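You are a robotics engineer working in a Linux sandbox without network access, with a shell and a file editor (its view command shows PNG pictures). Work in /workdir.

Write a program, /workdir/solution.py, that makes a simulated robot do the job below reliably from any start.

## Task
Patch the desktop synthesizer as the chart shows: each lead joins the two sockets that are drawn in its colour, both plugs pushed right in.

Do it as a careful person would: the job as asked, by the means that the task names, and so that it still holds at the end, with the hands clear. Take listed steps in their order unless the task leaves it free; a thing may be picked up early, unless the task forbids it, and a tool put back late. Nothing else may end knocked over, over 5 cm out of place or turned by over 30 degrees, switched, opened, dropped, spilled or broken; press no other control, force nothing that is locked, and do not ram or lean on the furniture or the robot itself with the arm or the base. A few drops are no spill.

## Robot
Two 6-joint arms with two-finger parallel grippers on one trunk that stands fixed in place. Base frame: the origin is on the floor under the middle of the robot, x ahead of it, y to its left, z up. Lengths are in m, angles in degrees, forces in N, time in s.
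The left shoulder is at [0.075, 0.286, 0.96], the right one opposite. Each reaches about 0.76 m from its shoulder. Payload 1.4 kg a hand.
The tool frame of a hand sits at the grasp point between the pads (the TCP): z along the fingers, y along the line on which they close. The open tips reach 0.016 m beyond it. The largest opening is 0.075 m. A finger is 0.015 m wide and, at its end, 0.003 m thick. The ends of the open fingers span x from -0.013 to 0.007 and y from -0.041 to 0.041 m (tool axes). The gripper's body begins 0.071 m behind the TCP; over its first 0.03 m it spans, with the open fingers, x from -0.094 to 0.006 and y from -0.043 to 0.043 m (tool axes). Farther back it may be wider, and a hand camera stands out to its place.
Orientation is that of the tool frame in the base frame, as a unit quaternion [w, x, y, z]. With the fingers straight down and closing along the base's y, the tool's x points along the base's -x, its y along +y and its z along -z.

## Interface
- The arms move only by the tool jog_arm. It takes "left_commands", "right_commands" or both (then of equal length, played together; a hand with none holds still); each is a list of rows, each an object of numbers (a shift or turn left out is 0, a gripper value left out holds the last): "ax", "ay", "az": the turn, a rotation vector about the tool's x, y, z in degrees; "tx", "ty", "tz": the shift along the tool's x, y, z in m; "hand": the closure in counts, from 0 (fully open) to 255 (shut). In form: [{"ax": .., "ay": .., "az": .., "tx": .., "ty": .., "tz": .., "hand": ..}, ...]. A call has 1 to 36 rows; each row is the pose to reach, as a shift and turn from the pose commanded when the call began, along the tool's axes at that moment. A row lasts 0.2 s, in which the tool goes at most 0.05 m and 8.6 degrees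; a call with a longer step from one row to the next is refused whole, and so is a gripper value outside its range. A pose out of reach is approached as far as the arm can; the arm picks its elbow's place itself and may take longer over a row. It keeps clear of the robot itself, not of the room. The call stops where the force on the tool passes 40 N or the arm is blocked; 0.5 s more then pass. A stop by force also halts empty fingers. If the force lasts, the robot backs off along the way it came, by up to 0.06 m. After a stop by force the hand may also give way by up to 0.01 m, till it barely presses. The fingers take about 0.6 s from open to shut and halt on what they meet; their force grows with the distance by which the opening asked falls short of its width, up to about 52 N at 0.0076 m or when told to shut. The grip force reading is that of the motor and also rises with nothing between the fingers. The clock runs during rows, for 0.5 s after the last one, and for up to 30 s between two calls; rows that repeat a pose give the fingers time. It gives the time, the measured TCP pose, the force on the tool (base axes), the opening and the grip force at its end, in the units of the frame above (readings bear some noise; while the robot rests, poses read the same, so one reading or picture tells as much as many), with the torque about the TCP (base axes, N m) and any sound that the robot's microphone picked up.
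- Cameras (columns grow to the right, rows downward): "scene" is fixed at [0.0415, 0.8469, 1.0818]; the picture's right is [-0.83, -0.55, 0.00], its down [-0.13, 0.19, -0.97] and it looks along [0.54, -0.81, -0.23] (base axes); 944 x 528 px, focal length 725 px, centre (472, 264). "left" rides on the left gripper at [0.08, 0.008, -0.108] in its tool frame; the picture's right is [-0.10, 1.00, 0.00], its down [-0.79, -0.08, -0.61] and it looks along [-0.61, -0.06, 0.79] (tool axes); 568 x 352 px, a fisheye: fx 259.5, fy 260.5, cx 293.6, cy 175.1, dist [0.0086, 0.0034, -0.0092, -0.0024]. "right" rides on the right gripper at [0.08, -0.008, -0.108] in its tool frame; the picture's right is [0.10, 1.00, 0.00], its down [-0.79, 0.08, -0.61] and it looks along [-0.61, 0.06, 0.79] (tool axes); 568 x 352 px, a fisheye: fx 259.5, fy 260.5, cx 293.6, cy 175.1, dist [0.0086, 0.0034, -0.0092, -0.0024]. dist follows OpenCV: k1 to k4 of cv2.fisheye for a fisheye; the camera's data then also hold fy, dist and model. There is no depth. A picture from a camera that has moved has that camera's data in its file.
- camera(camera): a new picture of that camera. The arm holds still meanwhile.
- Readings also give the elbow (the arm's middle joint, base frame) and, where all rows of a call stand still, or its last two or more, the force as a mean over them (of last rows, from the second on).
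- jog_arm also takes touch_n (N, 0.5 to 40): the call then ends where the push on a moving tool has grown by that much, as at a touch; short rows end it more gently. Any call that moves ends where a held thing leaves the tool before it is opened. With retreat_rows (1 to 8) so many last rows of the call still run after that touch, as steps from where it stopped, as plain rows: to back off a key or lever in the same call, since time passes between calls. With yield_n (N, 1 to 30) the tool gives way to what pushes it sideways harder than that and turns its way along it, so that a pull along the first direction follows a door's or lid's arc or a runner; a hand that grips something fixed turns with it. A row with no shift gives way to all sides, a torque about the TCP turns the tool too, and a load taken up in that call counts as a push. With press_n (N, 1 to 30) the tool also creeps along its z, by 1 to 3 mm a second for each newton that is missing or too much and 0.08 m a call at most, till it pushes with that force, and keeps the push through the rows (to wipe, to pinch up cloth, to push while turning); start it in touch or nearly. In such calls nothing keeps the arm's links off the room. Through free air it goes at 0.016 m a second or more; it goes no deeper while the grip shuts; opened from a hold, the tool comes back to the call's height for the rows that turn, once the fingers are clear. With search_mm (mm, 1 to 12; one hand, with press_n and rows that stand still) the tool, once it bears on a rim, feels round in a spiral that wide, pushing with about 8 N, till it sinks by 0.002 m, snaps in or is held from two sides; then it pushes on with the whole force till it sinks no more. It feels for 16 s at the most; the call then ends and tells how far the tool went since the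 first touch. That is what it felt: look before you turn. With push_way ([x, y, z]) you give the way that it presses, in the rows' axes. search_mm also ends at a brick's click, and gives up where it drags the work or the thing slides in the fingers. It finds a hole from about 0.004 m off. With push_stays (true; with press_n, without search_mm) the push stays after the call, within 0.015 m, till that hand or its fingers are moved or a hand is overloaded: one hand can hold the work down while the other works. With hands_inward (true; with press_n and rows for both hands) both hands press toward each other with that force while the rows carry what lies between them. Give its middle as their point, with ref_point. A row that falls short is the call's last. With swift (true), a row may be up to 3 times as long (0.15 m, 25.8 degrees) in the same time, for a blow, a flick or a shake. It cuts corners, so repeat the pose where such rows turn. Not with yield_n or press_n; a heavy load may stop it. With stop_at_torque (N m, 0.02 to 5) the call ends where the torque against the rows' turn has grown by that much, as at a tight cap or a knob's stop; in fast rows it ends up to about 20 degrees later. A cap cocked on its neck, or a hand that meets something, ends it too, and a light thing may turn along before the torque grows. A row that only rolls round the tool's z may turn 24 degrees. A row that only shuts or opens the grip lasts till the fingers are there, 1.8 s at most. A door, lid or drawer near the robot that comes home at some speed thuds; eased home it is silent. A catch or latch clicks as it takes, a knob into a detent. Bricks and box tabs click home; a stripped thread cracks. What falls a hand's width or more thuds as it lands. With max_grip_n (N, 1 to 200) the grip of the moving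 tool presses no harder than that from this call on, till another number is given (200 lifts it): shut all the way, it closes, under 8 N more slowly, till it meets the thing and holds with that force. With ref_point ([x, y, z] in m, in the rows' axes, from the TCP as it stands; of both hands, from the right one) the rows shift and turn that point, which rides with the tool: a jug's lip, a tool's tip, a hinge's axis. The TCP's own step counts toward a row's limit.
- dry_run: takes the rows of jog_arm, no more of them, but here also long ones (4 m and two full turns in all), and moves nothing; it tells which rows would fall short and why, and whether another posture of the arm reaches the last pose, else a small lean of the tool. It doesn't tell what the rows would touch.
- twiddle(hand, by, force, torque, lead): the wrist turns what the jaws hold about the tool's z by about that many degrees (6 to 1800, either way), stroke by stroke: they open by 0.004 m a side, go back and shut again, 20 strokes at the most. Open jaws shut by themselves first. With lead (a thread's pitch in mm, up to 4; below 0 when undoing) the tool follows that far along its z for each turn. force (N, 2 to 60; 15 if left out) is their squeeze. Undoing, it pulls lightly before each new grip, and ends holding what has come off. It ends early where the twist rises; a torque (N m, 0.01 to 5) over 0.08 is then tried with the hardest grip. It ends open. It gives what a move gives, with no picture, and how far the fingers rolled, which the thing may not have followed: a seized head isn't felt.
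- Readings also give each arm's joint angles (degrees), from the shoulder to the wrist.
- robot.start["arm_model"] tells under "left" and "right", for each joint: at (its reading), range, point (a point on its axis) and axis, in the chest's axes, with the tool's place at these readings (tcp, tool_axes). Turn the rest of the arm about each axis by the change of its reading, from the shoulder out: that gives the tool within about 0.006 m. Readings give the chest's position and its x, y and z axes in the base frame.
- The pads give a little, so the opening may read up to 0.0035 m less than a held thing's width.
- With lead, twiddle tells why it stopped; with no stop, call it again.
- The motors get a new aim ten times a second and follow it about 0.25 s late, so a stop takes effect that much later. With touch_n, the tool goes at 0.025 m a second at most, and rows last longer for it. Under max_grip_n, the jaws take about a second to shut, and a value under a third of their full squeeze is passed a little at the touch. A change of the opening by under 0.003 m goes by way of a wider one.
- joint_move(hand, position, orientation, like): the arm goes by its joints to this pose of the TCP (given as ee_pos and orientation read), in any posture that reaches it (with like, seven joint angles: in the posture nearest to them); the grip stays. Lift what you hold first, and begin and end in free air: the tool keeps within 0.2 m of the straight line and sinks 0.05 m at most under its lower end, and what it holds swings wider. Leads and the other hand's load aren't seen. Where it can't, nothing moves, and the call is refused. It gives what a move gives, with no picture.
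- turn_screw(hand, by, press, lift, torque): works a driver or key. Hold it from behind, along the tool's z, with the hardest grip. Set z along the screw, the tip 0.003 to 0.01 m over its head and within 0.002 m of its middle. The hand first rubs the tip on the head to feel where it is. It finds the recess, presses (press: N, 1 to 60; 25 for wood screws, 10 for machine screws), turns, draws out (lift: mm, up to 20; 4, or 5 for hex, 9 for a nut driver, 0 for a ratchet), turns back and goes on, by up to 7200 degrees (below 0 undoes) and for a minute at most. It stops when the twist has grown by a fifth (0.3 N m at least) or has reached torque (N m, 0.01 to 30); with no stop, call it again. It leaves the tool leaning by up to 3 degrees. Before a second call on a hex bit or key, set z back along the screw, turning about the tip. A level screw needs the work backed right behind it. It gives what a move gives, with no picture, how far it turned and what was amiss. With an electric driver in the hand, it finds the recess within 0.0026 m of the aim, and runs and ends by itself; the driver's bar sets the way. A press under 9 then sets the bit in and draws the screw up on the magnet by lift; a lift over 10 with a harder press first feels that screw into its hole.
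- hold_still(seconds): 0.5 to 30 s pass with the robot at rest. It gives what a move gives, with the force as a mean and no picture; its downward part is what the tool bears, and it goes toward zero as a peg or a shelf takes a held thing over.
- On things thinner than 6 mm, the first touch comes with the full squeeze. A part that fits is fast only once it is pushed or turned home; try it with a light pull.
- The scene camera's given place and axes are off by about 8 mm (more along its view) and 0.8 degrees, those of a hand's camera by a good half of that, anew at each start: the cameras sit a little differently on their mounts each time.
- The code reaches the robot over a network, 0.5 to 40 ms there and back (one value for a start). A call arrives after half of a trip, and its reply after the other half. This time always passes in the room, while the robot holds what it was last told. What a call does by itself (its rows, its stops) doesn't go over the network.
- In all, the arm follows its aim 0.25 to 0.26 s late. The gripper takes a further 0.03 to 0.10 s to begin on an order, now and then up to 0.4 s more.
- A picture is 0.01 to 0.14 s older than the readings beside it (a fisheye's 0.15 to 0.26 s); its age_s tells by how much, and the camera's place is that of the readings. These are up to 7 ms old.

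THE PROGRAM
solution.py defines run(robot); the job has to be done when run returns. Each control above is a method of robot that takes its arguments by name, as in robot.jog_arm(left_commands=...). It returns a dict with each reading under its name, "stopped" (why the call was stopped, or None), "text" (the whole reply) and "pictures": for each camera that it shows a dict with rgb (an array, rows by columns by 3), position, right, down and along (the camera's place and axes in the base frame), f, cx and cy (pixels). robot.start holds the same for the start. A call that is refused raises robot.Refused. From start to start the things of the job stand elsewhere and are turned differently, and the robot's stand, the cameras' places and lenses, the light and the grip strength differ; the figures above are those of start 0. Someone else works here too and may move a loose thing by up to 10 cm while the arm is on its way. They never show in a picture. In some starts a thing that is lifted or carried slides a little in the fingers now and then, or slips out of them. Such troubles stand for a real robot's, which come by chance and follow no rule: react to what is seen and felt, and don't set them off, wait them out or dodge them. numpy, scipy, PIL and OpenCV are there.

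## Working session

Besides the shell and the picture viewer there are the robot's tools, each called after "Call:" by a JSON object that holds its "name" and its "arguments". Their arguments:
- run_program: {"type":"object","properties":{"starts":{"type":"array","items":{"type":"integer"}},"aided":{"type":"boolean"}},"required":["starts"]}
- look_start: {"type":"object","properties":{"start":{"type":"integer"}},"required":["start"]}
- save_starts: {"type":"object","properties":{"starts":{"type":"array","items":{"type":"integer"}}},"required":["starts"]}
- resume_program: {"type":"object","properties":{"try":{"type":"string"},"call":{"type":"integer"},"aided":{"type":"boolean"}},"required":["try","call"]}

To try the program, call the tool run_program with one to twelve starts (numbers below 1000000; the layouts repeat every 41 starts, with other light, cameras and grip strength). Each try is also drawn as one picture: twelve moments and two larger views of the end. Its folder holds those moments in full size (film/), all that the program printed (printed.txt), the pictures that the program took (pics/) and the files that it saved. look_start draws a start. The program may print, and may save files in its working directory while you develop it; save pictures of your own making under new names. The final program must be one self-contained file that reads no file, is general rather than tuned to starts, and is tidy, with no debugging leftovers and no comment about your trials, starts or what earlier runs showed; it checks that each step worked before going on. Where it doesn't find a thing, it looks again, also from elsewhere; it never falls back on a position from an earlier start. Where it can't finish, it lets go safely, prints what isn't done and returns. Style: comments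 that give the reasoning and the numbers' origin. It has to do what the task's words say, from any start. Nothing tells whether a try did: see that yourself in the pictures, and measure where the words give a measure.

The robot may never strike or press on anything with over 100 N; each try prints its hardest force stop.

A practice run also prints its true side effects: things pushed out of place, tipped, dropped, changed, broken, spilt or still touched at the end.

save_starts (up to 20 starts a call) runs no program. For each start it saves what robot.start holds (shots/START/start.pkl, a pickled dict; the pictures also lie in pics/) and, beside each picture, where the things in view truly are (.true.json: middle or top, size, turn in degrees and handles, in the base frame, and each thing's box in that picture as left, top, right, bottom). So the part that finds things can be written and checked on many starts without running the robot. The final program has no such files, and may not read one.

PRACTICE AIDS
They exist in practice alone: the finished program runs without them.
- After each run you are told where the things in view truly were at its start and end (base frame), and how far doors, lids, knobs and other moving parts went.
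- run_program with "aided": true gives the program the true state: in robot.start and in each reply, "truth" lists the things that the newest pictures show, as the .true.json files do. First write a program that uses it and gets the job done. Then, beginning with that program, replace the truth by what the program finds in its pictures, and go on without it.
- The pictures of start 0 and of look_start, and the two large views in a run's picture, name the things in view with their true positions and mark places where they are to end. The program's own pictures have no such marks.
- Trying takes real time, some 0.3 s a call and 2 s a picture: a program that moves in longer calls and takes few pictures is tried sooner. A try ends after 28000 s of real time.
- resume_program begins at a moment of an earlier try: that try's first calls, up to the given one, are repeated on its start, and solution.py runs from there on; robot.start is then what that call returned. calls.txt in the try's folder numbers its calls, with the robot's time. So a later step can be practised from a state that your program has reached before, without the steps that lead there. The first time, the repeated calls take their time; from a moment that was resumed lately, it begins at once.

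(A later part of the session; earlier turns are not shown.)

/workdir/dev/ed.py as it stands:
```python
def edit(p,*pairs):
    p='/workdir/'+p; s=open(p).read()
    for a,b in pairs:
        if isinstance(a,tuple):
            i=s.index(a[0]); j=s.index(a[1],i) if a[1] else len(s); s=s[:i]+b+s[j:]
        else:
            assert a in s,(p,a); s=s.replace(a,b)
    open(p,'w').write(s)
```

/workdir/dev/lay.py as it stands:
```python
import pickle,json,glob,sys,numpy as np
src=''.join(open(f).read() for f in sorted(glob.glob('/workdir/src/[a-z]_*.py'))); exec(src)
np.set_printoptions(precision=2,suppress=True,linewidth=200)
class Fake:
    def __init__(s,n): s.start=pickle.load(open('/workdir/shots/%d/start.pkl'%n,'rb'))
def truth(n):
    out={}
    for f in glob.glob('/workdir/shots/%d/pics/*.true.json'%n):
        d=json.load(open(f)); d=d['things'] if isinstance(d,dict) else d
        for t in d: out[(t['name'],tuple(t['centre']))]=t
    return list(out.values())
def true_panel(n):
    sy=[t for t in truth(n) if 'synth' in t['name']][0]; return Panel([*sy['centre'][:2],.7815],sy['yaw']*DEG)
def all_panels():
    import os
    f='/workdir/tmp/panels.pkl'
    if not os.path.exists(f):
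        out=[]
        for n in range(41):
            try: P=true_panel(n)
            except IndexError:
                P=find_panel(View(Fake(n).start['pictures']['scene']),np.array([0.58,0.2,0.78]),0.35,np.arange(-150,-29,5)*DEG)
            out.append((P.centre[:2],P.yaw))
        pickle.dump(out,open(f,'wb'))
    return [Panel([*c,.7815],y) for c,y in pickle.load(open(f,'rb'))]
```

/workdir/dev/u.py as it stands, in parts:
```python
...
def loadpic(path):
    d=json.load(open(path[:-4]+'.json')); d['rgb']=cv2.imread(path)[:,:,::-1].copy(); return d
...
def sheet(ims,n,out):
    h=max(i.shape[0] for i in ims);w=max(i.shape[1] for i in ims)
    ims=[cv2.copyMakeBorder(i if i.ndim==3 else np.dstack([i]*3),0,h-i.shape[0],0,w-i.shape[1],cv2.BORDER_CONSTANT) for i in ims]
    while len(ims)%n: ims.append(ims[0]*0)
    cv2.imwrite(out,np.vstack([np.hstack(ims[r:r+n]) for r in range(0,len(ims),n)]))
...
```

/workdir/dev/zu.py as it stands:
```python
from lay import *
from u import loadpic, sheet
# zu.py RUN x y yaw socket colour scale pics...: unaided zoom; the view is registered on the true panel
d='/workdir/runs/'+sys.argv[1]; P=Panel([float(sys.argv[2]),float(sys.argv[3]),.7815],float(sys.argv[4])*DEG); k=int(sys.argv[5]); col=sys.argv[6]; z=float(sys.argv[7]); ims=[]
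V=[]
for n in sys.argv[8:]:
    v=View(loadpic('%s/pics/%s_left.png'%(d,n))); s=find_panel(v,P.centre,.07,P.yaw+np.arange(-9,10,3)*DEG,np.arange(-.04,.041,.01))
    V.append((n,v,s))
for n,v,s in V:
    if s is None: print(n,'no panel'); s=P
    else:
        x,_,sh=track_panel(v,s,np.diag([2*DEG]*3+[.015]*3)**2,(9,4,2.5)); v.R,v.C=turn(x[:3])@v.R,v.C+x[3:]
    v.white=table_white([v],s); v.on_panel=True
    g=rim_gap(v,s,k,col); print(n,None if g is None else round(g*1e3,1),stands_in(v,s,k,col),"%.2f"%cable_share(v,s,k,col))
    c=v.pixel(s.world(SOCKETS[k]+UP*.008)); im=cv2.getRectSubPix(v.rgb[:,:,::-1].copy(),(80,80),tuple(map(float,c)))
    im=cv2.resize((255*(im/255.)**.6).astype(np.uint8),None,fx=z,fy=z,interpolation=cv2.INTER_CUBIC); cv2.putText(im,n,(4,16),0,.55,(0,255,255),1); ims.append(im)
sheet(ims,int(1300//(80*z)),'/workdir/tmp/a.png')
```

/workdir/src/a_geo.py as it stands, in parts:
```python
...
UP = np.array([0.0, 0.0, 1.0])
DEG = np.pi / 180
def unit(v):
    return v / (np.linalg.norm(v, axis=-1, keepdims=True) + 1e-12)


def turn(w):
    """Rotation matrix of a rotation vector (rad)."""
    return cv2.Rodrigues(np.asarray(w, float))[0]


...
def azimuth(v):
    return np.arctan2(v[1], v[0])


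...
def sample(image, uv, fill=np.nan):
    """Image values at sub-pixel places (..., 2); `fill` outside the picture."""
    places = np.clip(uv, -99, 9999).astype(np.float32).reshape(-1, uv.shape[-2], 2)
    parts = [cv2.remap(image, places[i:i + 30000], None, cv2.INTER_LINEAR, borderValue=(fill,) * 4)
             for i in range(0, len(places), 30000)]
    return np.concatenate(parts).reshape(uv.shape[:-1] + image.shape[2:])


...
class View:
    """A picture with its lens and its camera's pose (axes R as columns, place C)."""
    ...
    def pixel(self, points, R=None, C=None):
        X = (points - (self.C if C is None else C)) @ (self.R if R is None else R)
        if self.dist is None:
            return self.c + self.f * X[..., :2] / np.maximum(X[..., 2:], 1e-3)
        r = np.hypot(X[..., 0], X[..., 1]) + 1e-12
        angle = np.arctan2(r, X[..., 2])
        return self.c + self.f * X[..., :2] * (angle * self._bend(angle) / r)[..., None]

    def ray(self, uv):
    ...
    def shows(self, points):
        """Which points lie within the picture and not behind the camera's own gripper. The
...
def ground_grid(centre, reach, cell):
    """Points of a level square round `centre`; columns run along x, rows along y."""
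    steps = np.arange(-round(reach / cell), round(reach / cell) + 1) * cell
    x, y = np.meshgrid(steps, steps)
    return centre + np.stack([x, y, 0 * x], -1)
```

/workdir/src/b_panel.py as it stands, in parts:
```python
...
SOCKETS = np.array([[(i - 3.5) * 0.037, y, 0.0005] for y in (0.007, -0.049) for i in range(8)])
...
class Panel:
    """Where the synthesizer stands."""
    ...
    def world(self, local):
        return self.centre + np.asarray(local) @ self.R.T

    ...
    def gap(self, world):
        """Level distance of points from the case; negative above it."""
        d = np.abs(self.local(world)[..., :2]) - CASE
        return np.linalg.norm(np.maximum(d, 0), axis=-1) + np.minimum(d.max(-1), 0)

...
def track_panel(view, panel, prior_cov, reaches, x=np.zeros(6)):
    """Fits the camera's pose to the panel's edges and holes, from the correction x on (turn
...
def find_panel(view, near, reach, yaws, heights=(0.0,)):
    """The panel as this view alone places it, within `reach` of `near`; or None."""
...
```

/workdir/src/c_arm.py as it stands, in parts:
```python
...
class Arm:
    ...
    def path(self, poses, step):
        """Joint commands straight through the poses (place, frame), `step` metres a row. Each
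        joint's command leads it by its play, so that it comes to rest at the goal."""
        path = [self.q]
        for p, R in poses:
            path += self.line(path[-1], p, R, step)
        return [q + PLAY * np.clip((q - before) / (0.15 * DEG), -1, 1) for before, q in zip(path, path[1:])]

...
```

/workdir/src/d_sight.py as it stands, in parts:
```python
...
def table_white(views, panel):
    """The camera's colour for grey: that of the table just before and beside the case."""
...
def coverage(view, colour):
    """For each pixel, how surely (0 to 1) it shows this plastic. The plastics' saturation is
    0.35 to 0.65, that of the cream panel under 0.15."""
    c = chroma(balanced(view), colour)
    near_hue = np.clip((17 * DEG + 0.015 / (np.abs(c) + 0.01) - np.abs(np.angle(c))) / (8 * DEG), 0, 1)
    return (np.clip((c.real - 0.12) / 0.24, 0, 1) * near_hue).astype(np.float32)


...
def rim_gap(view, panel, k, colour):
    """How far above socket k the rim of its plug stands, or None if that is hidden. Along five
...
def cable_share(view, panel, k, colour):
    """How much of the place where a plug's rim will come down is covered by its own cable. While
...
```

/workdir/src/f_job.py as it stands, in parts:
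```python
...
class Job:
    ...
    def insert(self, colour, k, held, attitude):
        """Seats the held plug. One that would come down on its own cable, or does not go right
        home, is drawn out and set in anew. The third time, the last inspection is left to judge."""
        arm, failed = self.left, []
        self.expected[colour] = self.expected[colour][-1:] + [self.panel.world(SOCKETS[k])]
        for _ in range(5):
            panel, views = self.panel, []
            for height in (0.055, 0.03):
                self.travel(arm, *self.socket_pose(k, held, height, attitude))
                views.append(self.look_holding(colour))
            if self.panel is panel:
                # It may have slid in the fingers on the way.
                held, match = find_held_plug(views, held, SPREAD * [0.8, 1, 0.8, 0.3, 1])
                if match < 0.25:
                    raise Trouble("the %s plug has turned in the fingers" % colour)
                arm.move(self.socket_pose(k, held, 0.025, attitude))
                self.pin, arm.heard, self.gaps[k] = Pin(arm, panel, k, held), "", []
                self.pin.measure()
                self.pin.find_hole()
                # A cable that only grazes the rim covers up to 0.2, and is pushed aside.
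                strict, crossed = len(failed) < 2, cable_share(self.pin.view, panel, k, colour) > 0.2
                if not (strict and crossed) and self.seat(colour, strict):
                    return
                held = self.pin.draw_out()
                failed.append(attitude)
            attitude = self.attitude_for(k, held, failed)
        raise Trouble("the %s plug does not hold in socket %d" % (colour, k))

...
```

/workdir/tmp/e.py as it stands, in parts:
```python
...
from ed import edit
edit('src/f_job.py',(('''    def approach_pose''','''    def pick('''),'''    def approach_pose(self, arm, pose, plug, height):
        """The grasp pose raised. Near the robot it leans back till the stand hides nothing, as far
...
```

View /workdir/tmp/b.png

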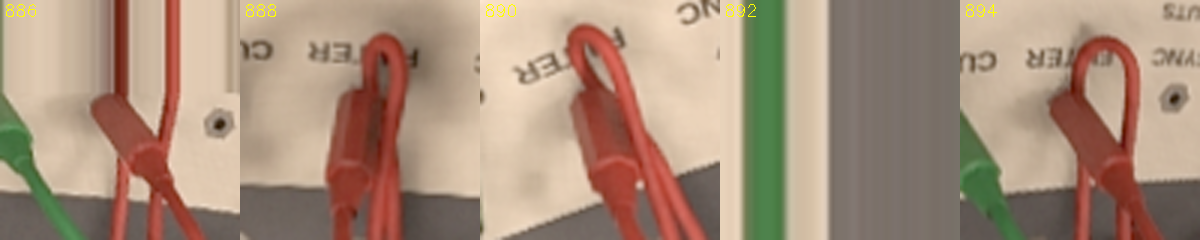

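View /workdir/tmp/a.png

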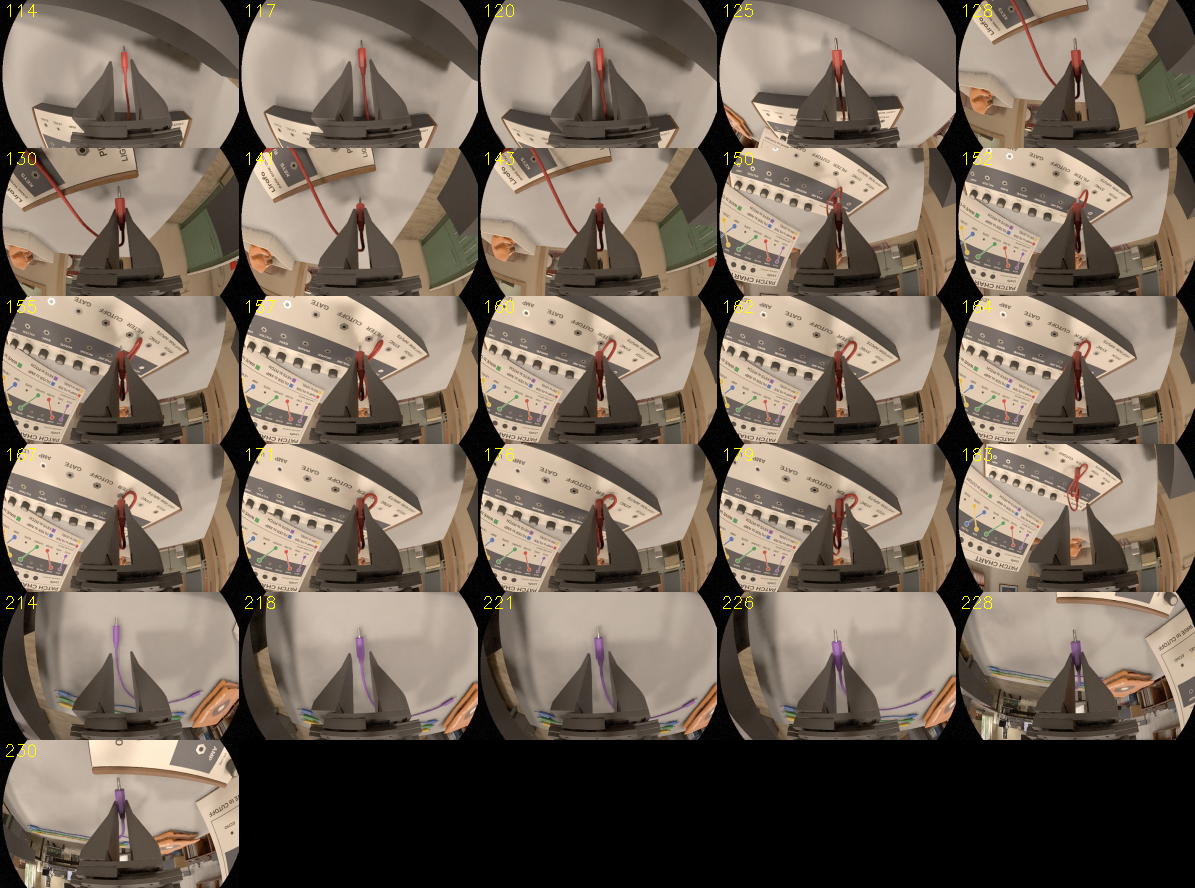

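```bash
cd /workdir/dev && python3 zu.py 067_start124 .396 .298 -68 10 red 4 160 162 164 167 171 176 179 183 2>&1 | tail; python3 - <<'EOF'
from lay import *
from u import loadpic
import os
d='/workdir/runs/067_start124'; P=Panel([.396,.298,.7815],-68*DEG)
for f in sorted(glob.glob(d+'/pics/*_left.png')):
    n=int(os.path.basename(f).split('_')[0])
    if n<183: continue
    v=View(loadpic(f)); m=P.world(SOCKETS[10])
    if np.linalg.norm(m-v.C)>.27 or not v.shows(m): continue
    s=find_panel(v,P.centre,.07,P.yaw+np.arange(-9,10,3)*DEG,np.arange(-.02,.021,.02))
    if s is None: continue
    x,_,sh=track_panel(v,s,np.diag([2*DEG]*3+[.015]*3)**2,(9,4,2.5)); v.R,v.C=turn(x[:3])@v.R,v.C+x[3:]
    v.white=table_white([v],s); v.on_panel=True
    m=s.world(SOCKETS[10]); g=rim_gap(v,s,10,'red'); e=unit(v.C-m)
    print(n,None if g is None else round(g*1e3,1),'el %d az %d d %d'%(np.arcsin(e[2])/DEG,azimuth(e@s.R)/DEG,1e3*np.linalg.norm(v.C-m)),end=' | ')
EOF
```

```text
160 None True 0.00
162 None True 0.00
164 None True 0.14
167 9.1 True 0.18
171 0.9 True 0.70
176 -0.1 True 0.94
179 0.2 True 0.94
183 -0.2 True 0.79
183 -0.2 el 53 az -56 d 240 | 327 None el 60 az -95 d 189 | 329 None el 55 az -95 d 166 | 357 None el 61 az -89 d 230 | 457 0.5 el 47 az -48 d 146 | 459 0.3 el 44 az -49 d 141 | 461 0.4 el 47 az -44 d 139 | 464 0.4 el 45 az -44 d 133 | 468 0.5 el 41 az -44 d 125 | 471 0.7 el 41 az -44 d 125 | 475 0.4 el 42 az -44 d 126 | 478 0.3 el 42 az -44 d 126 | 522 0.5 el 46 az -40 d 211 | 527 0.9 el 38 az -37 d 168 | 551 -0.2 el 48 az -43 d 254 | 622 0.5 el 39 az -24 d 200 | 625 0.5 el 33 az -27 d 193 | 627 0.1 el 32 az -27 d 188 | 629 0.5 el 33 az -24 d 186 | 632 0.5 el 32 az -24 d 181 | 636 0.6 el 29 az -24 d 176 | 639 0.3 el 29 az -24 d 177 | 643 0.7 el 29 az -24 d 177 |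 646 0.3 el 29 az -23 d 177 | 687 0.8 el 38 az -39 d 241 | 689 1.2 el 32 az -39 d 225 | 692 0.6 el 28 az -35 d 204 | 694 0.7 el 26 az -35 d 201 | 696 1.3 el 26 az -39 d 213 | 698 1.3 el 24 az -39 d 210 | 703 1.0 el 21 az -39 d 206 | 706 1.0 el 21 az -39 d 206 | 710 1.0 el 21 az -39 d 206 | 713 1.0 el 21 az -39 d 206 | 789 0.6 el 43 az -37 d 246 | 791 0.9 el 39 az -36 d 231 | 794 0.5 el 36 az -32 d 206 | 796 0.7 el 35 az -32 d 202 | 798 1.2 el 34 az -36 d 213 | 800 1.4 el 32 az -37 d 207 | 804 1.4 el 30 az -37 d 202 | 807 1.4 el 30 az -37 d 202 | 811 1.0 el 30 az -37 d 203 | 814 1.3 el 30 az -37 d 203 | 857 1.1 el 47 az -31 d 176 | 860 0.6 el 40 az -35 d 167 | 863 0.6 el 38 az -36 d 161 | 865 0.6 el 40 az -33 d 158 | 867 0.9 el 40 az -32 d 158 | 869 0.5 el 38 az -31 d 154 | 880 0.6 el 35 az -32 d 148 | 888 None el 52 az -93 d 197 | 890 0.8 el 55 az -94 d 190 | 894 0.9 el 44 az -48 d 221 | 
```

View /workdir/tmp/a.png

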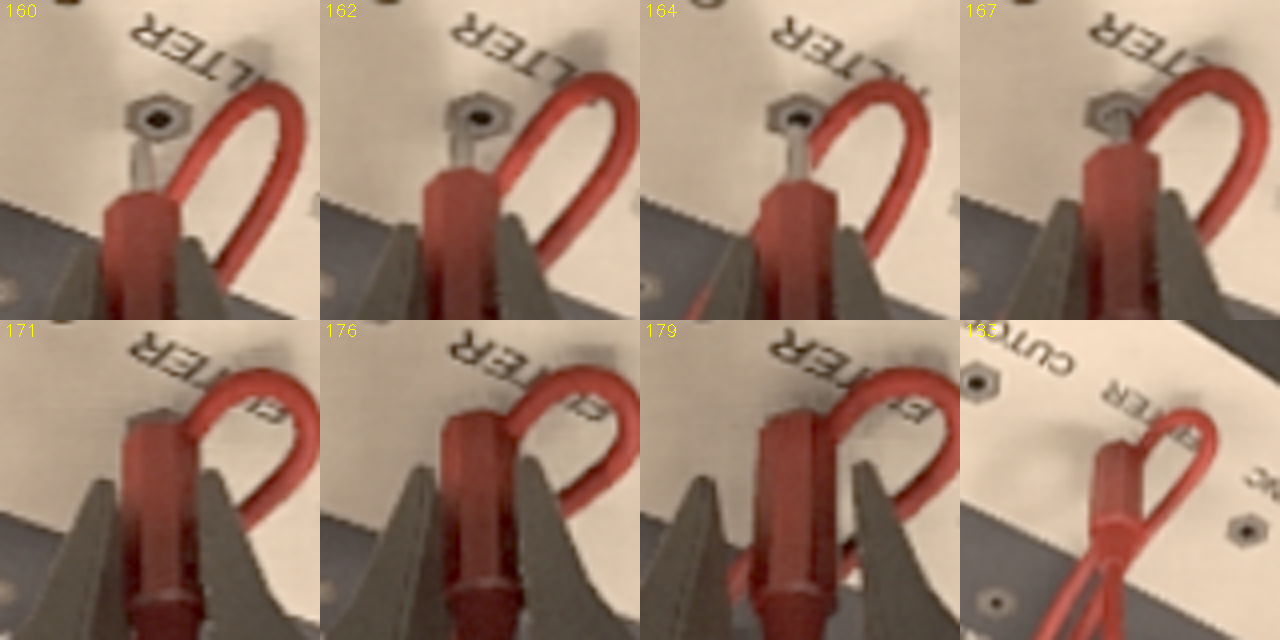

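```bash
cd /workdir/dev && cat > cs.py <<'EOF'
from lay import *
from u import loadpic
import os,json,pickle
from multiprocessing import Pool
T={112:(522,391,-72),113:(543,319,-79),114:(479,289,-93),115:(512,210,-79),116:(532,292,-114),117:(474,317,-95),118:(435,336,-94),119:(517,284,-82),120:(505,268,-73),121:(460,304,-79),122:(511,200,-75),123:(490,303,-86),
124:(396,298,-68),126:(479,301,-76),127:(557,303,-101),129:(423,370,-81),130:(568,305,-72),133:(442,421,-85),134:(553,209,-82),135:(455,430,-103),137:(565,282,-102),138:(403,292,-103),145:(480,411,-90),148:(557,305,-68)}
COL={0:'purple',8:'purple',1:'red',10:'red',4:'green',11:'green',5:'yellow',14:'yellow',6:'blue',13:'blue'}
def reg(v,P):
    s=find_panel(v,P.centre,.06,P.yaw+np.arange(-9,10,3)*DEG,np.arange(-.03,.031,.01))
    if s is None: return None
    x,_,sh=track_panel(v,s,np.diag([2*DEG]*3+[.015]*3)**2,(9,4,2.5)); v.R,v.C=turn(x[:3])@v.R,v.C+x[3:]
    v.on_panel=True; return s
def one(st):
    d=glob.glob('/workdir/runs/06[67]_start%d'%st)[0]; x,y,a=T[st]; P=Panel([x/1e3,y/1e3,.7815],a*DEG)
    fs={int(os.path.basename(f).split('_')[0]):f for f in glob.glob(d+'/pics/*_left.png')}; N=sorted(fs); out=[]
    W=[]
    for n in N[1:5]:
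        v=View(loadpic(fs[n])); W.append(table_white([v],P))
    white=np.median(W,0)
    for i in range(3,len(N)-1):
        if N[i]-N[i-1]>3 or N[i-1]-N[i-2]>3 or N[i+1]-N[i]<4: continue
        v=View(loadpic(fs[N[i]])); tip=v.C+v.ray(np.array([290.,140.]))*.13
        if abs(tip[2]-.78)>.035 or P.gap(tip)>-.01: continue
        s=reg(v,P)
        if s is None: out.append((st,N[i],None,None,None)); continue
        v.white=white
        K=list(COL); uv=v.pixel(s.world(SOCKETS[K])); j=np.linalg.norm(uv-[290,135],axis=1).argmin()
        if np.linalg.norm(uv[j]-[290,135])>40: continue
        k=K[j]; im=cv2.getRectSubPix(v.rgb[:,:,::-1].copy(),(64,64),tuple(map(float,uv[j])))
        out.append((st,N[i],k,float(cable_share(v,s,k,COL[k])),N[i+1]-N[i],im))
    return out
if __name__=='__main__':
    R=Pool(2).map(one,list(T)); pickle.dump(R,open('/workdir/tmp/cs.pkl','wb'))
    for r in R: print(r[0][0],' '.join('%d:s%s=%s%s'%(o[1],o[2],'?' if o[3] is None else '%.2f'%o[3],'' if o[4]==4 else '*') for o in r))
EOF
export OMP_NUM_THREADS=1; time python3 cs.py
```

```text
112 91:sNone=?* 162:s10=0.00* 263:s0=0.00* 331:sNone=?* 426:s4=0.00 493:s11=0.00 628:s13=0.00 721:s6=0.00 789:s5=0.00
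113 657:s13=0.00 891:s5=0.01
114 161:s10=0.00* 261:sNone=?* 329:sNone=?* 434:s4=0.00 501:s11=0.00 572:s6=0.00 638:s13=0.00 735:s14=0.00 806:s5=0.00
115 90:s1=0.00* 162:s10=0.00* 262:s0=0.00 330:s8=0.00* 426:s4=0.00* 493:s11=0.00 588:s6=0.00 653:s13=0.00* 747:s14=0.00 815:s5=0.00
116 91:sNone=?* 172:s10=0.00 271:sNone=?* 349:sNone=?* 376:sNone=?* 465:s8=0.00 561:s4=0.00 627:s11=0.00 698:s6=0.00 764:s13=0.00 858:s14=0.00 925:s5=0.00
117 88:sNone=?* 265:s0=0.00* 333:s8=0.00* 429:s4=0.00 495:s11=0.00* 590:s6=0.00 657:s13=0.00 751:s14=0.00* 823:s5=0.00
118 132:sNone=?* 205:s10=0.00 304:sNone=?* 372:s8=0.00 477:s4=0.00 544:s11=0.00 644:s6=0.00 714:s13=0.00 811:s14=0.00 911:s5=0.00
119 93:s1=0.00* 166:s10=0.00* 266:s0=0.00 334:s8=0.00 432:s4=0.28* 455:s4=0.00 522:s11=0.00 616:s6=0.00 686:s13=0.00 861:s14=0.00 932:s5=0.00
120 116:sNone=?* 187:s10=0.00 286:sNone=?* 354:sNone=?* 450:s4=0.00 516:s11=0.00 610:s6=0.00* 676:s13=0.00* 774:s14=0.02 863:s5=0.00
121 90:s1=0.00* 165:sNone=?* 265:s0=0.00* 333:sNone=?* 429:s4=0.00* 496:s11=0.00 590:s6=0.02* 656:s13=0.00 754:s14=0.00 825:s5=0.00
122 118:sNone=?* 189:s10=0.00 287:s0=0.00* 355:sNone=?* 451:s4=0.00 517:s11=0.00 611:s6=0.00* 677:s13=0.00 772:sNone=?* 839:s5=0.00
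123 89:s1=0.00* 184:s10=0.00* 289:s0=0.00* 357:sNone=?* 454:s4=0.16* 472:s4=0.00* 546:s4=0.74* 573:s4=0.00 667:s11=0.62 770:s6=0.00 836:s13=0.00 930:s14=0.00 1000:sNone=?*
124 167:sNone=?* 533:sNone=?* 869:s5=0.00
126 123:sNone=?* 194:s10=0.00 289:sNone=?* 360:sNone=?* 456:s4=0.00 522:s11=0.00 616:s6=0.00* 682:s13=0.00 794:s14=0.00 862:s5=0.00
127 119:sNone=?* 190:s10=0.00 289:sNone=?* 358:s8=0.00 454:s4=0.00 524:s11=0.00 623:s6=0.00* 690:s13=0.00 793:s14=0.00 855:s5=0.00*
129 475:s4=0.80* 578:sNone=?* 717:s13=0.00 820:s14=0.05 893:s5=0.00
130 117:sNone=?* 188:s10=0.00 286:s0=0.00* 354:s8=0.00 450:s4=0.00 516:s11=0.00 612:s6=0.00 677:s13=0.00* 772:s6=0.00 843:s5=0.00
133 88:sNone=?* 160:s10=0.00* 306:sNone=?* 374:s8=0.00 445:s4=0.00* 514:s11=0.00 585:s6=0.00 652:s13=0.00 726:s14=0.02 796:s5=0.00
134 118:sNone=?* 189:s10=0.00 287:sNone=?* 355:s8=0.00 451:s4=0.00 517:s11=0.00 614:s6=0.00 679:s13=0.00* 773:s14=0.02 839:s5=0.00
135 88:sNone=?* 264:s0=0.00 438:s4=0.26* 456:s4=0.00* 593:s6=0.00 768:s14=0.00 835:s5=0.00*
137 128:sNone=?* 199:s10=0.00 303:sNone=?* 374:s8=0.00* 471:s4=0.00 537:s11=0.00* 637:s6=0.00 704:s13=0.00 798:s14=0.00 884:s5=0.01
138 84:sNone=?* 156:s10=0.00* 258:s0=0.00 326:sNone=?* 425:s4=0.00 502:s11=0.00 604:s6=0.00 670:s13=0.00* 769:sNone=?* 854:s5=0.00
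145 87:sNone=?* 159:s10=0.00* 326:sNone=?* 394:sNone=?* 465:s4=0.11 548:s11=0.00 618:s6=0.00 685:s13=0.00 786:s14=0.00 857:sNone=?*
148 91:s1=0.00* 163:s10=0.00 459:sNone=?* 640:s4=0.00 705:s11=0.00 798:s6=0.07 873:s6=0.00 938:s13=0.00
real	1m9.851s
user	2m4.603s
sys	0m1.367s
```

```bash
cd /workdir && python3 - <<'EOF'
import glob,os
for st in (124,133):
    L=[l.split() for l in open('runs/067_start%d/calls.txt'%st)]
    N=sorted(int(os.path.basename(f).split('_')[0]) for f in glob.glob('runs/067_start%d/pics/*.png'%st))
    cams=[int(l[0]) for l in L if l[3]=='camera']
    print(st,len(N),len(cams),set(l[3] for l in L), max(len(l) for l in L)); print(N[:12],cams[:12])
EOF
ls runs/067_start124/film runs/067_start133/film
```

```text
124 235 232 {'dry_run', 'jog_arm', 'hold_still', 'camera'} 4
[0, 0, 0, 4, 6, 9, 14, 16, 19, 21, 24, 30] [3, 5, 7, 10, 12, 14, 16, 18, 23, 26, 29, 34]
133 221 218 {'dry_run', 'jog_arm', 'hold_still', 'camera'} 4
[0, 0, 0, 4, 6, 9, 11, 14, 18, 20, 23, 25] [3, 5, 7, 9, 11, 14, 16, 18, 20, 25, 28, 31]
runs/067_start124/film:
00_0s.png
01_38s.png
02_79s.png
03_129s.png
04_185s.png
05_264s.png
06_374s.png
07_516s.png
08_716s.png
09_843s.png
10_990s.png
11_1150s.png

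runs/067_start133/film:
00_0s.png
01_46s.png
02_69s.png
03_114s.png
04_169s.png
05_240s.png
06_303s.png
07_426s.png
08_591s.png
09_769s.png
10_853s.png
11_998s.png
```

```bash
cd /workdir/dev && cat > cs2.py <<'EOF'
from cs import *
from u import sheet
def reg2(v,P):
    for reach,dy,hs in ((.06,9,np.arange(-.03,.031,.01)),(.069,15,np.arange(-.05,.051,.005))):
        s=find_panel(v,P.centre,reach,P.yaw+np.arange(-dy,dy+1,3)*DEG,hs)
        if s is not None:
            x,_,sh=track_panel(v,s,np.diag([2*DEG]*3+[.015]*3)**2,(9,4,2.5)); v.R,v.C=turn(x[:3])@v.R,v.C+x[3:]
            v.on_panel=True; return s
def disc(view,panel,k,colour):
    o=ground_grid(np.zeros(3),.007,.0005).reshape(-1,3); o=o[np.linalg.norm(o,axis=1)<.006]
    return sample(coverage(view,colour),view.pixel(panel.world(SOCKETS[k]+UP*.0015)+o),0).mean()
def two(r):
    st=r[0][0]; d=glob.glob('/workdir/runs/06[67]_start%d'%st)[0]; x,y,a=T[st]; P=Panel([x/1e3,y/1e3,.7815],a*DEG)
    fs={int(os.path.basename(f).split('_')[0]):f for f in glob.glob(d+'/pics/*_left.png')}; N=sorted(fs); out=[]
    white=np.median([table_white([View(loadpic(fs[n]))],P) for n in N[1:5]],0)
    for o in r:
        n=N[N.index(o[1])-1]; v=View(loadpic(fs[n])); s=reg2(v,P)
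        if s is None: continue
        v.white=white; K=list(COL); uv=v.pixel(s.world(SOCKETS[K])); j=np.linalg.norm(uv-[290,135],axis=1).argmin()
        if np.linalg.norm(uv[j]-[290,135])>40: continue
        k=K[j]; ims=[cv2.getRectSubPix(cv2.imread(fs[m]),(64,64),tuple(map(float,uv[j]))) for m in (n,o[1])]
        out.append((st,n,k,float(disc(v,s,k,COL[k])),o[3],np.hstack(ims)))
    return out
if __name__=='__main__':
    R=sum(Pool(2).map(two,pickle.load(open('/workdir/tmp/cs.pkl','rb'))),[]); print(len(R))
    R=sorted([o for o in R if o[3]>.01 or (o[4] or 0)>.03],key=lambda o:-o[3]); ims=[]
    for o in R[:30]:
        im=cv2.resize((255*(o[5]/255.)**.6).astype(np.uint8),None,fx=2,fy=2,interpolation=cv2.INTER_CUBIC)
        cv2.putText(im,'%d:%d s%d %.2f %s'%(o[0],o[1],o[2],o[3],'?' if o[4] is None else '%.2f'%o[4]),(4,14),0,.5,(0,255,255),1); ims.append(im)
    print(len(R)); sheet(ims,5,'/workdir/tmp/a.png')
EOF
export OMP_NUM_THREADS=1; time python3 cs2.py
```

```text
189
19
real	2m0.581s
user	3m12.767s
sys	0m1.078s
```

View /workdir/tmp/a.png

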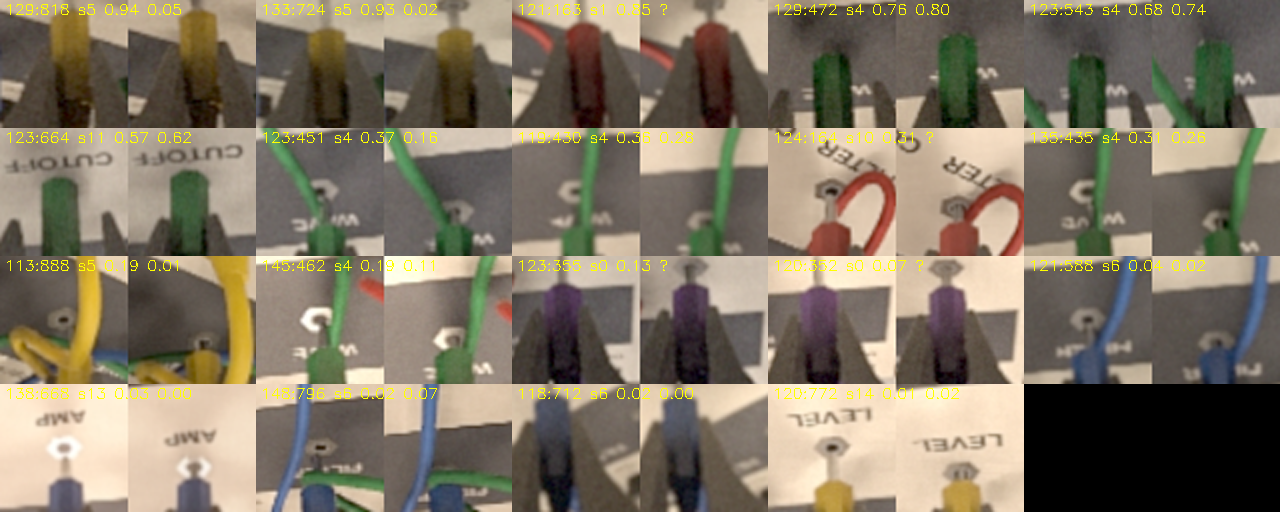

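```bash
cd /workdir && python3 - <<'EOF'
import glob,os,json
for st in (124,133):
    L=[l.split() for l in open('runs/067_start%d/calls.txt'%st)]
    F=sorted((int(os.path.basename(f).split('_')[0]),f) for f in glob.glob('runs/067_start%d/pics/*.png'%st))[3:]
    s='';t0=0;i=0
    for l in L:
        t=float(l[1])
        if l[3]=='camera':
            n,f=F[i];i+=1; s+=' %s%d '%(os.path.basename(f).split('_')[1][0].upper(),n)
        elif l[3]=='dry_run': s+='d'
        elif l[3]=='hold_still': s+='H'
        else: s+='(%.0f)'%(t-t0) if t-t0>4.5 else '.'
        t0=t
    print(st,s,'\n')
EOF
```

```text
124 .. L4 . L6 (5) L9 (6)(5) R14 . R16 . R19 . R21 . R24 .dd(6) L30 d. L33 d. L36 d... L42 (6) L45 . L47 ......... L59 . L61 dd.(7)H(7). L72 . L74 .. L78 . L80 . L82 (6) L85 .(6). L90 .. L93 .(6). L98 .. L101 .. L105 . L107 . L109 dd. L114 d. L117 d. L120 d... L125 (6) L128 . L130 ......... L141 . L143 dddd. L150 . L152 .. L155 . L157 . L160 (6) L162 . L164 (6) L167 .(6). L171 .(6). L176 .. L179 (6). L183 .dd. R188 d. R191 d. R194 d...d.(7)H(7)...(7)dd(6) L214 d. L218 d. L221 d... L226 . L228 . L230 ......... L241 . L243 ddddd.(7)H(6). L255 . L257 .. L260 . L262 . L265 (6) L267 .(6). L271 .. L274 .(6). L279 .. L282 .. L285 . L287 dd(5) L291 d. L294 d. L297 d... L303 (8). L306 . L308 ......... L319 . L321 dddd. L327 . L329 .. L332 . L334 . L337 (6) L339 .(6). L343 .. L346 .(6). L351 .. L354 .. L357 .. R360 . R362 dd. R366 d. R369 d. R372 d. R376 d. R379 d..... R386 dd. R390 d. R393 d. R396 d...d.(7)H(7)...(7)dd(6) L415 d. L418 d. L421 d... L426 . L428 . L430 ......... L440 . L442 dd.(5).H(7). L452 . L454 .. L457 . L459 . L461 (6) L464 .(6). L468 .. L471 .(6). L475 .. L478 .. L481 . L483 dd. L488 d. L491 d. L494 d... L499 (7) L501 . L503 ......... L513 . L515 dddd(7) L522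 . L524 .. L527 . L529 . L531 (6) L533 .(6). L537 .. L540 .(6). L544 .. L548 .. L551 ddd.dd. R559 d. R562 d. R565 d...d(5)(5)H(6)...(5)dd(5) L583 d. L586 d. L589 d... L594 (8). L597 . L599 ......... L610 . L612 dd..H(6). L620 . L622 .. L625 . L627 . L629 (6) L632 .(6). L636 .. L639 .(6). L643 .. L646 .. L649 . L651 dd(6) L655 d. L658 d. L661 d... L666 (8) L669 . L671 ......... L681 . L683 dd(7) L687 . L689 .. L692 . L694 . L696 (6) L698 .(6). L703 .. L706 .(6). L710 .. L713 .. L716 .dd. R721 d. R724 d. R727 d. R730 d. R733 d...d(5)(6)H(6)...(5)dd(5) L751 d. L754 d. L757 d... L762 (8). L765 . L767 ......... L777 . L779 dd...H(7). L789 . L791 .. L794 . L796 . L798 (6) L800 .(6). L804 .. L807 .(6). L811 .. L814 .. L818 . L820 dd(5) L824 d. L827 d. L830 d... L835 (8). L838 . L840 ......... L850 . L852 d(5) L855 . L857 .. L860 . L863 . L865 . L867 (6) L869 .(6). L873 .. L876 .(6). L880 .. L883 .. L886 . L888 . L890 . L892 . L894 .. 

133 .. L4 . L6 . L9 . L11 . L14 .(5) R18 . R20 . R23 (5) R25 .dd(5) L32 d. L35 d. L38 d... L44 (5). L48 . L50 ......... L62 . L64 dd.(7)H(7). L75 . L77 .. L81 . L83 . L85 (6) L88 .(6). L93 .. L96 .(6). L101 .. L104 .. L108 . L110 dd. L115 d. L118 d. L121 d... L126 (7) L129 . L131 ......... L142 . L144 d(6) L148 . L150 .. L153 . L155 . L158 (6) L160 .(6). L165 .. L168 .(6). L173 .. L176 .. L179 ddd.dddd. R189 ddd. R195 d. R198 ddd..... R207 (5)dddddddd.dddd. R224 ddd. R229 ddd. R234 ddd...d(5)(5)H(6)...(6)dd. L255 d. L259 d. L262 d... L267 (8). L271 . L273 ......... L283 . L285 dd.(6)H(7). L294 . L297 .. L300 . L302 . L304 (6) L306 .(6). L311 .. L314 .(6). L318 .. L321 .. L324 . L327 dd. L331 d. L334 d. L337 d... L342 (7) L344 . L346 ......... L357 . L359 d(6) L362 . L364 .. L367 . L370 . L372 (6) L374 .(6). L378 .. L381 .(6). L386 .. L389 .. L392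 dd(5) L396 d. L399 d. L402 d... L407 (5). L411 . L413 ......... L423 . L425 dd.(5)H(7). L434 . L436 .. L439 . L441 . L443 (6) L445 .(6). L450 .. L453 .(6). L457 .. L460 .. L463 . L465 dd. L469 d. L472 d. L475 d... L481 (6) L483 . L485 ......... L495 . L497 ddd(5) L502 . L504 .. L508 . L510 . L512 (6) L514 .(6). L518 .. L521 .(6). L525 .. L529 .. L532 dd(6) L536 d. L539 d. L542 d... L547 (5). L550 . L552 ......... L563 . L565 dd..H(7). L573 . L575 .. L578 . L580 . L582 (6) L585 .(6). L589 .. L592 .(6). L596 .. L599 .. L602 . L604 dd. L608 d. L611 d. L614 d... L620 (8). L623 . L625 ......... L635 . L637 d(5) L640 . L642 .. L645 . L647 . L650 (6) L652 .(6). L656 .. L659 .(6). L663 .. L666 .. L669 dd(6) L673 d. L676 d. L679 d... L685 (5). L688 . L690 ......... L700 . L702 ddddd...H(7). L715 . L717 .. L720 . L722 . L724 (6) L726 .(6). L730 .. L733 .(6). L737 .. L740 .. L743 . L745 dd. L750 d. L753 d. L756 d... L761 (8) L763 . L765 ......... L775 . L777 d(5) L780 . L782 .. L785 . L787 . L789 . L791 . L794 (6) L796 .(6). L800 .. L803 .(6). L807 .. L810 .. L813 . L815 . L817 . L819 . L821 . L823 .. 
```

```bash
cd /workdir/dev && python3 - <<'EOF'
import cv2,json,numpy as np
from u import sheet
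ims=[]
for st,ns in ((124,(372,376,379,386,393,396)),(133,(189,195,198,207,229,234))):
    for n in ns:
        f='/workdir/runs/067_start%d/pics/%03d_right'%(st,n); j=json.load(open(f+'.json'))
        im=cv2.imread(f+'.png'); im=cv2.resize((255*(im/255.)**.6).astype(np.uint8),None,fx=.75,fy=.75,interpolation=cv2.INTER_AREA)
        cv2.putText(im,'%d:%d'%(st,n),(4,16),0,.55,(0,255,255),1); ims.append(im); print(st,n,j['position'],j['along'])
sheet(ims,3,'/workdir/tmp/a.png')
EOF
```

```text
124 372 [0.4662, -0.2192, 0.9077] [0.7336, 0.0424, -0.6784]
124 376 [0.4697, -0.2156, 0.8772] [0.7422, 0.0452, -0.6686]
124 379 [0.4659, -0.2153, 0.8603] [0.7444, 0.0398, -0.6666]
124 386 [0.3979, -0.2397, 0.9602] [0.741, 0.1932, -0.6431]
124 393 [0.4537, -0.2188, 0.8695] [0.719, 0.0272, -0.6944]
124 396 [0.4639, -0.2166, 0.8604] [0.7405, 0.0458, -0.6705]
133 189 [0.2004, -0.1703, 0.9359] [0.3558, 0.0815, -0.931]
133 195 [0.2021, -0.1717, 0.9051] [0.318, 0.0789, -0.9448]
133 198 [0.1979, -0.1733, 0.8846] [0.3472, 0.0801, -0.9344]
133 207 [0.2553, -0.1609, 1.0128] [0.3788, 0.3044, -0.874]
133 229 [0.2023, -0.1717, 0.906] [0.3187, 0.0652, -0.9457]
133 234 [0.2005, -0.1753, 0.8885] [0.3134, 0.0703, -0.9471]
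```

View /workdir/tmp/a.png

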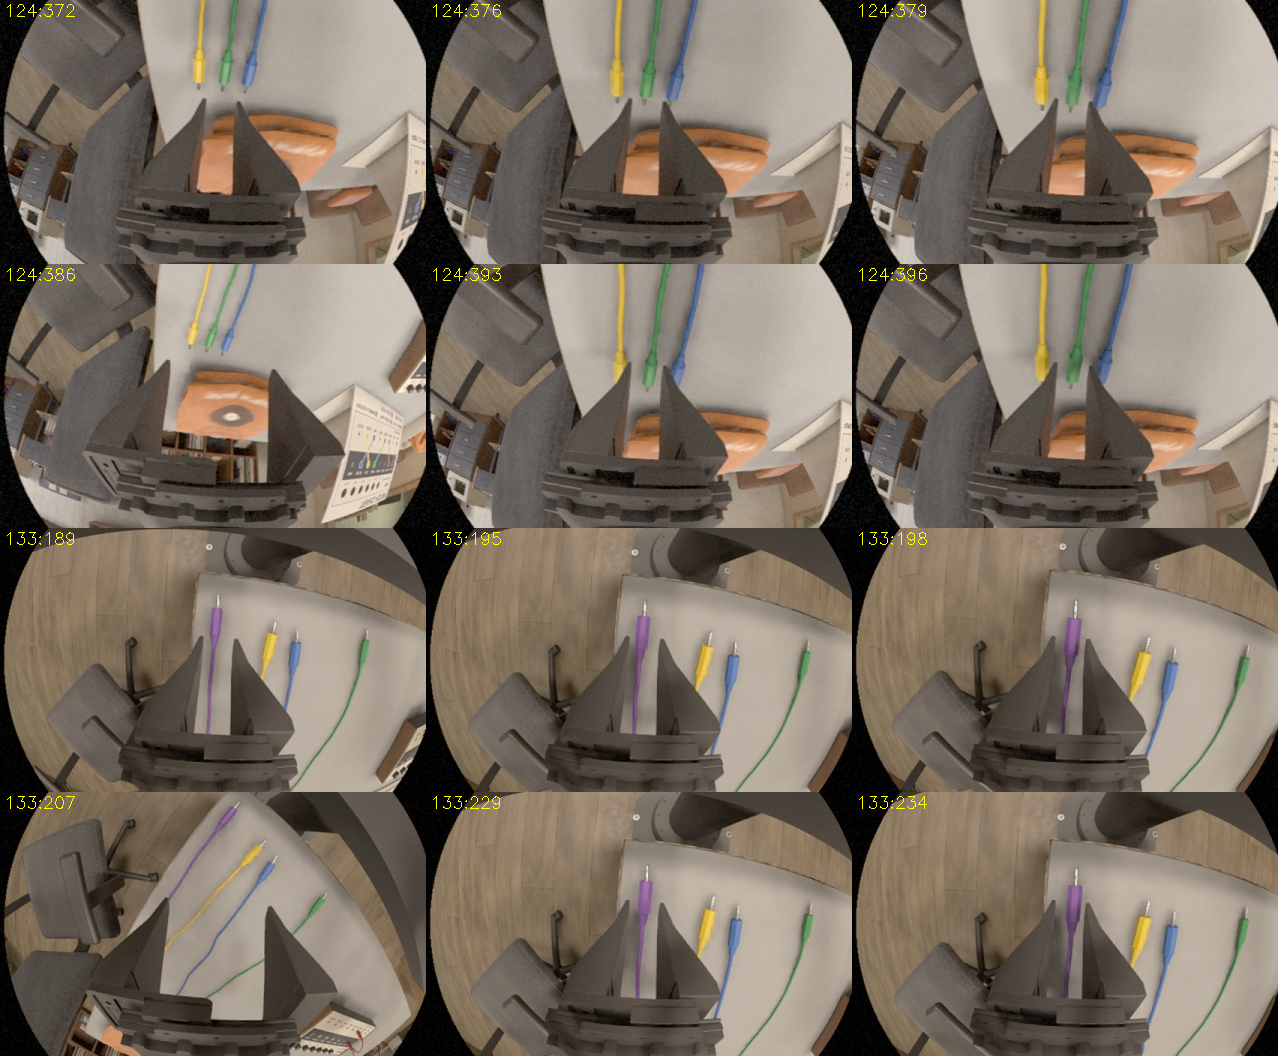

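```bash
cd /workdir && python3 - <<'EOF'
import sys; sys.path.insert(0,'dev')
from ed import edit
edit('src/f_job.py',
('''                # A cable that only grazes the rim covers up to 0.2, and is pushed aside.
                strict, crossed = len(failed) < 2, cable_share(self.pin.view, panel, k, colour) > 0.2
''','''                # A cable that passes beside the socket's nut covers up to 0.07; one on the nut, more.
                strict, crossed = len(failed) < 2, cable_share(self.pin.view, panel, k, colour) > 0.09
'''))
EOF
dev/build.sh && diff solution.py tmp/final_066.py; python3 dev/names.py | grep -v "unused local"; awk 'length>120' solution.py | wc -l; grep -nE "open\(|pickle|truth|imwrite|np\.load|start [0-9]" solution.py; cp solution.py tmp/final_068.py
```

```text
1794,1795c1794,1795
<                 # A cable that passes beside the socket's nut covers up to 0.07; one on the nut, more.
<                 strict, crossed = len(failed) < 2, cable_share(self.pin.view, panel, k, colour) > 0.09
---
>                 # A cable that only grazes the rim covers up to 0.2, and is pushed aside.
>                 strict, crossed = len(failed) < 2, cable_share(self.pin.view, panel, k, colour) > 0.2
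never used: []
0
```

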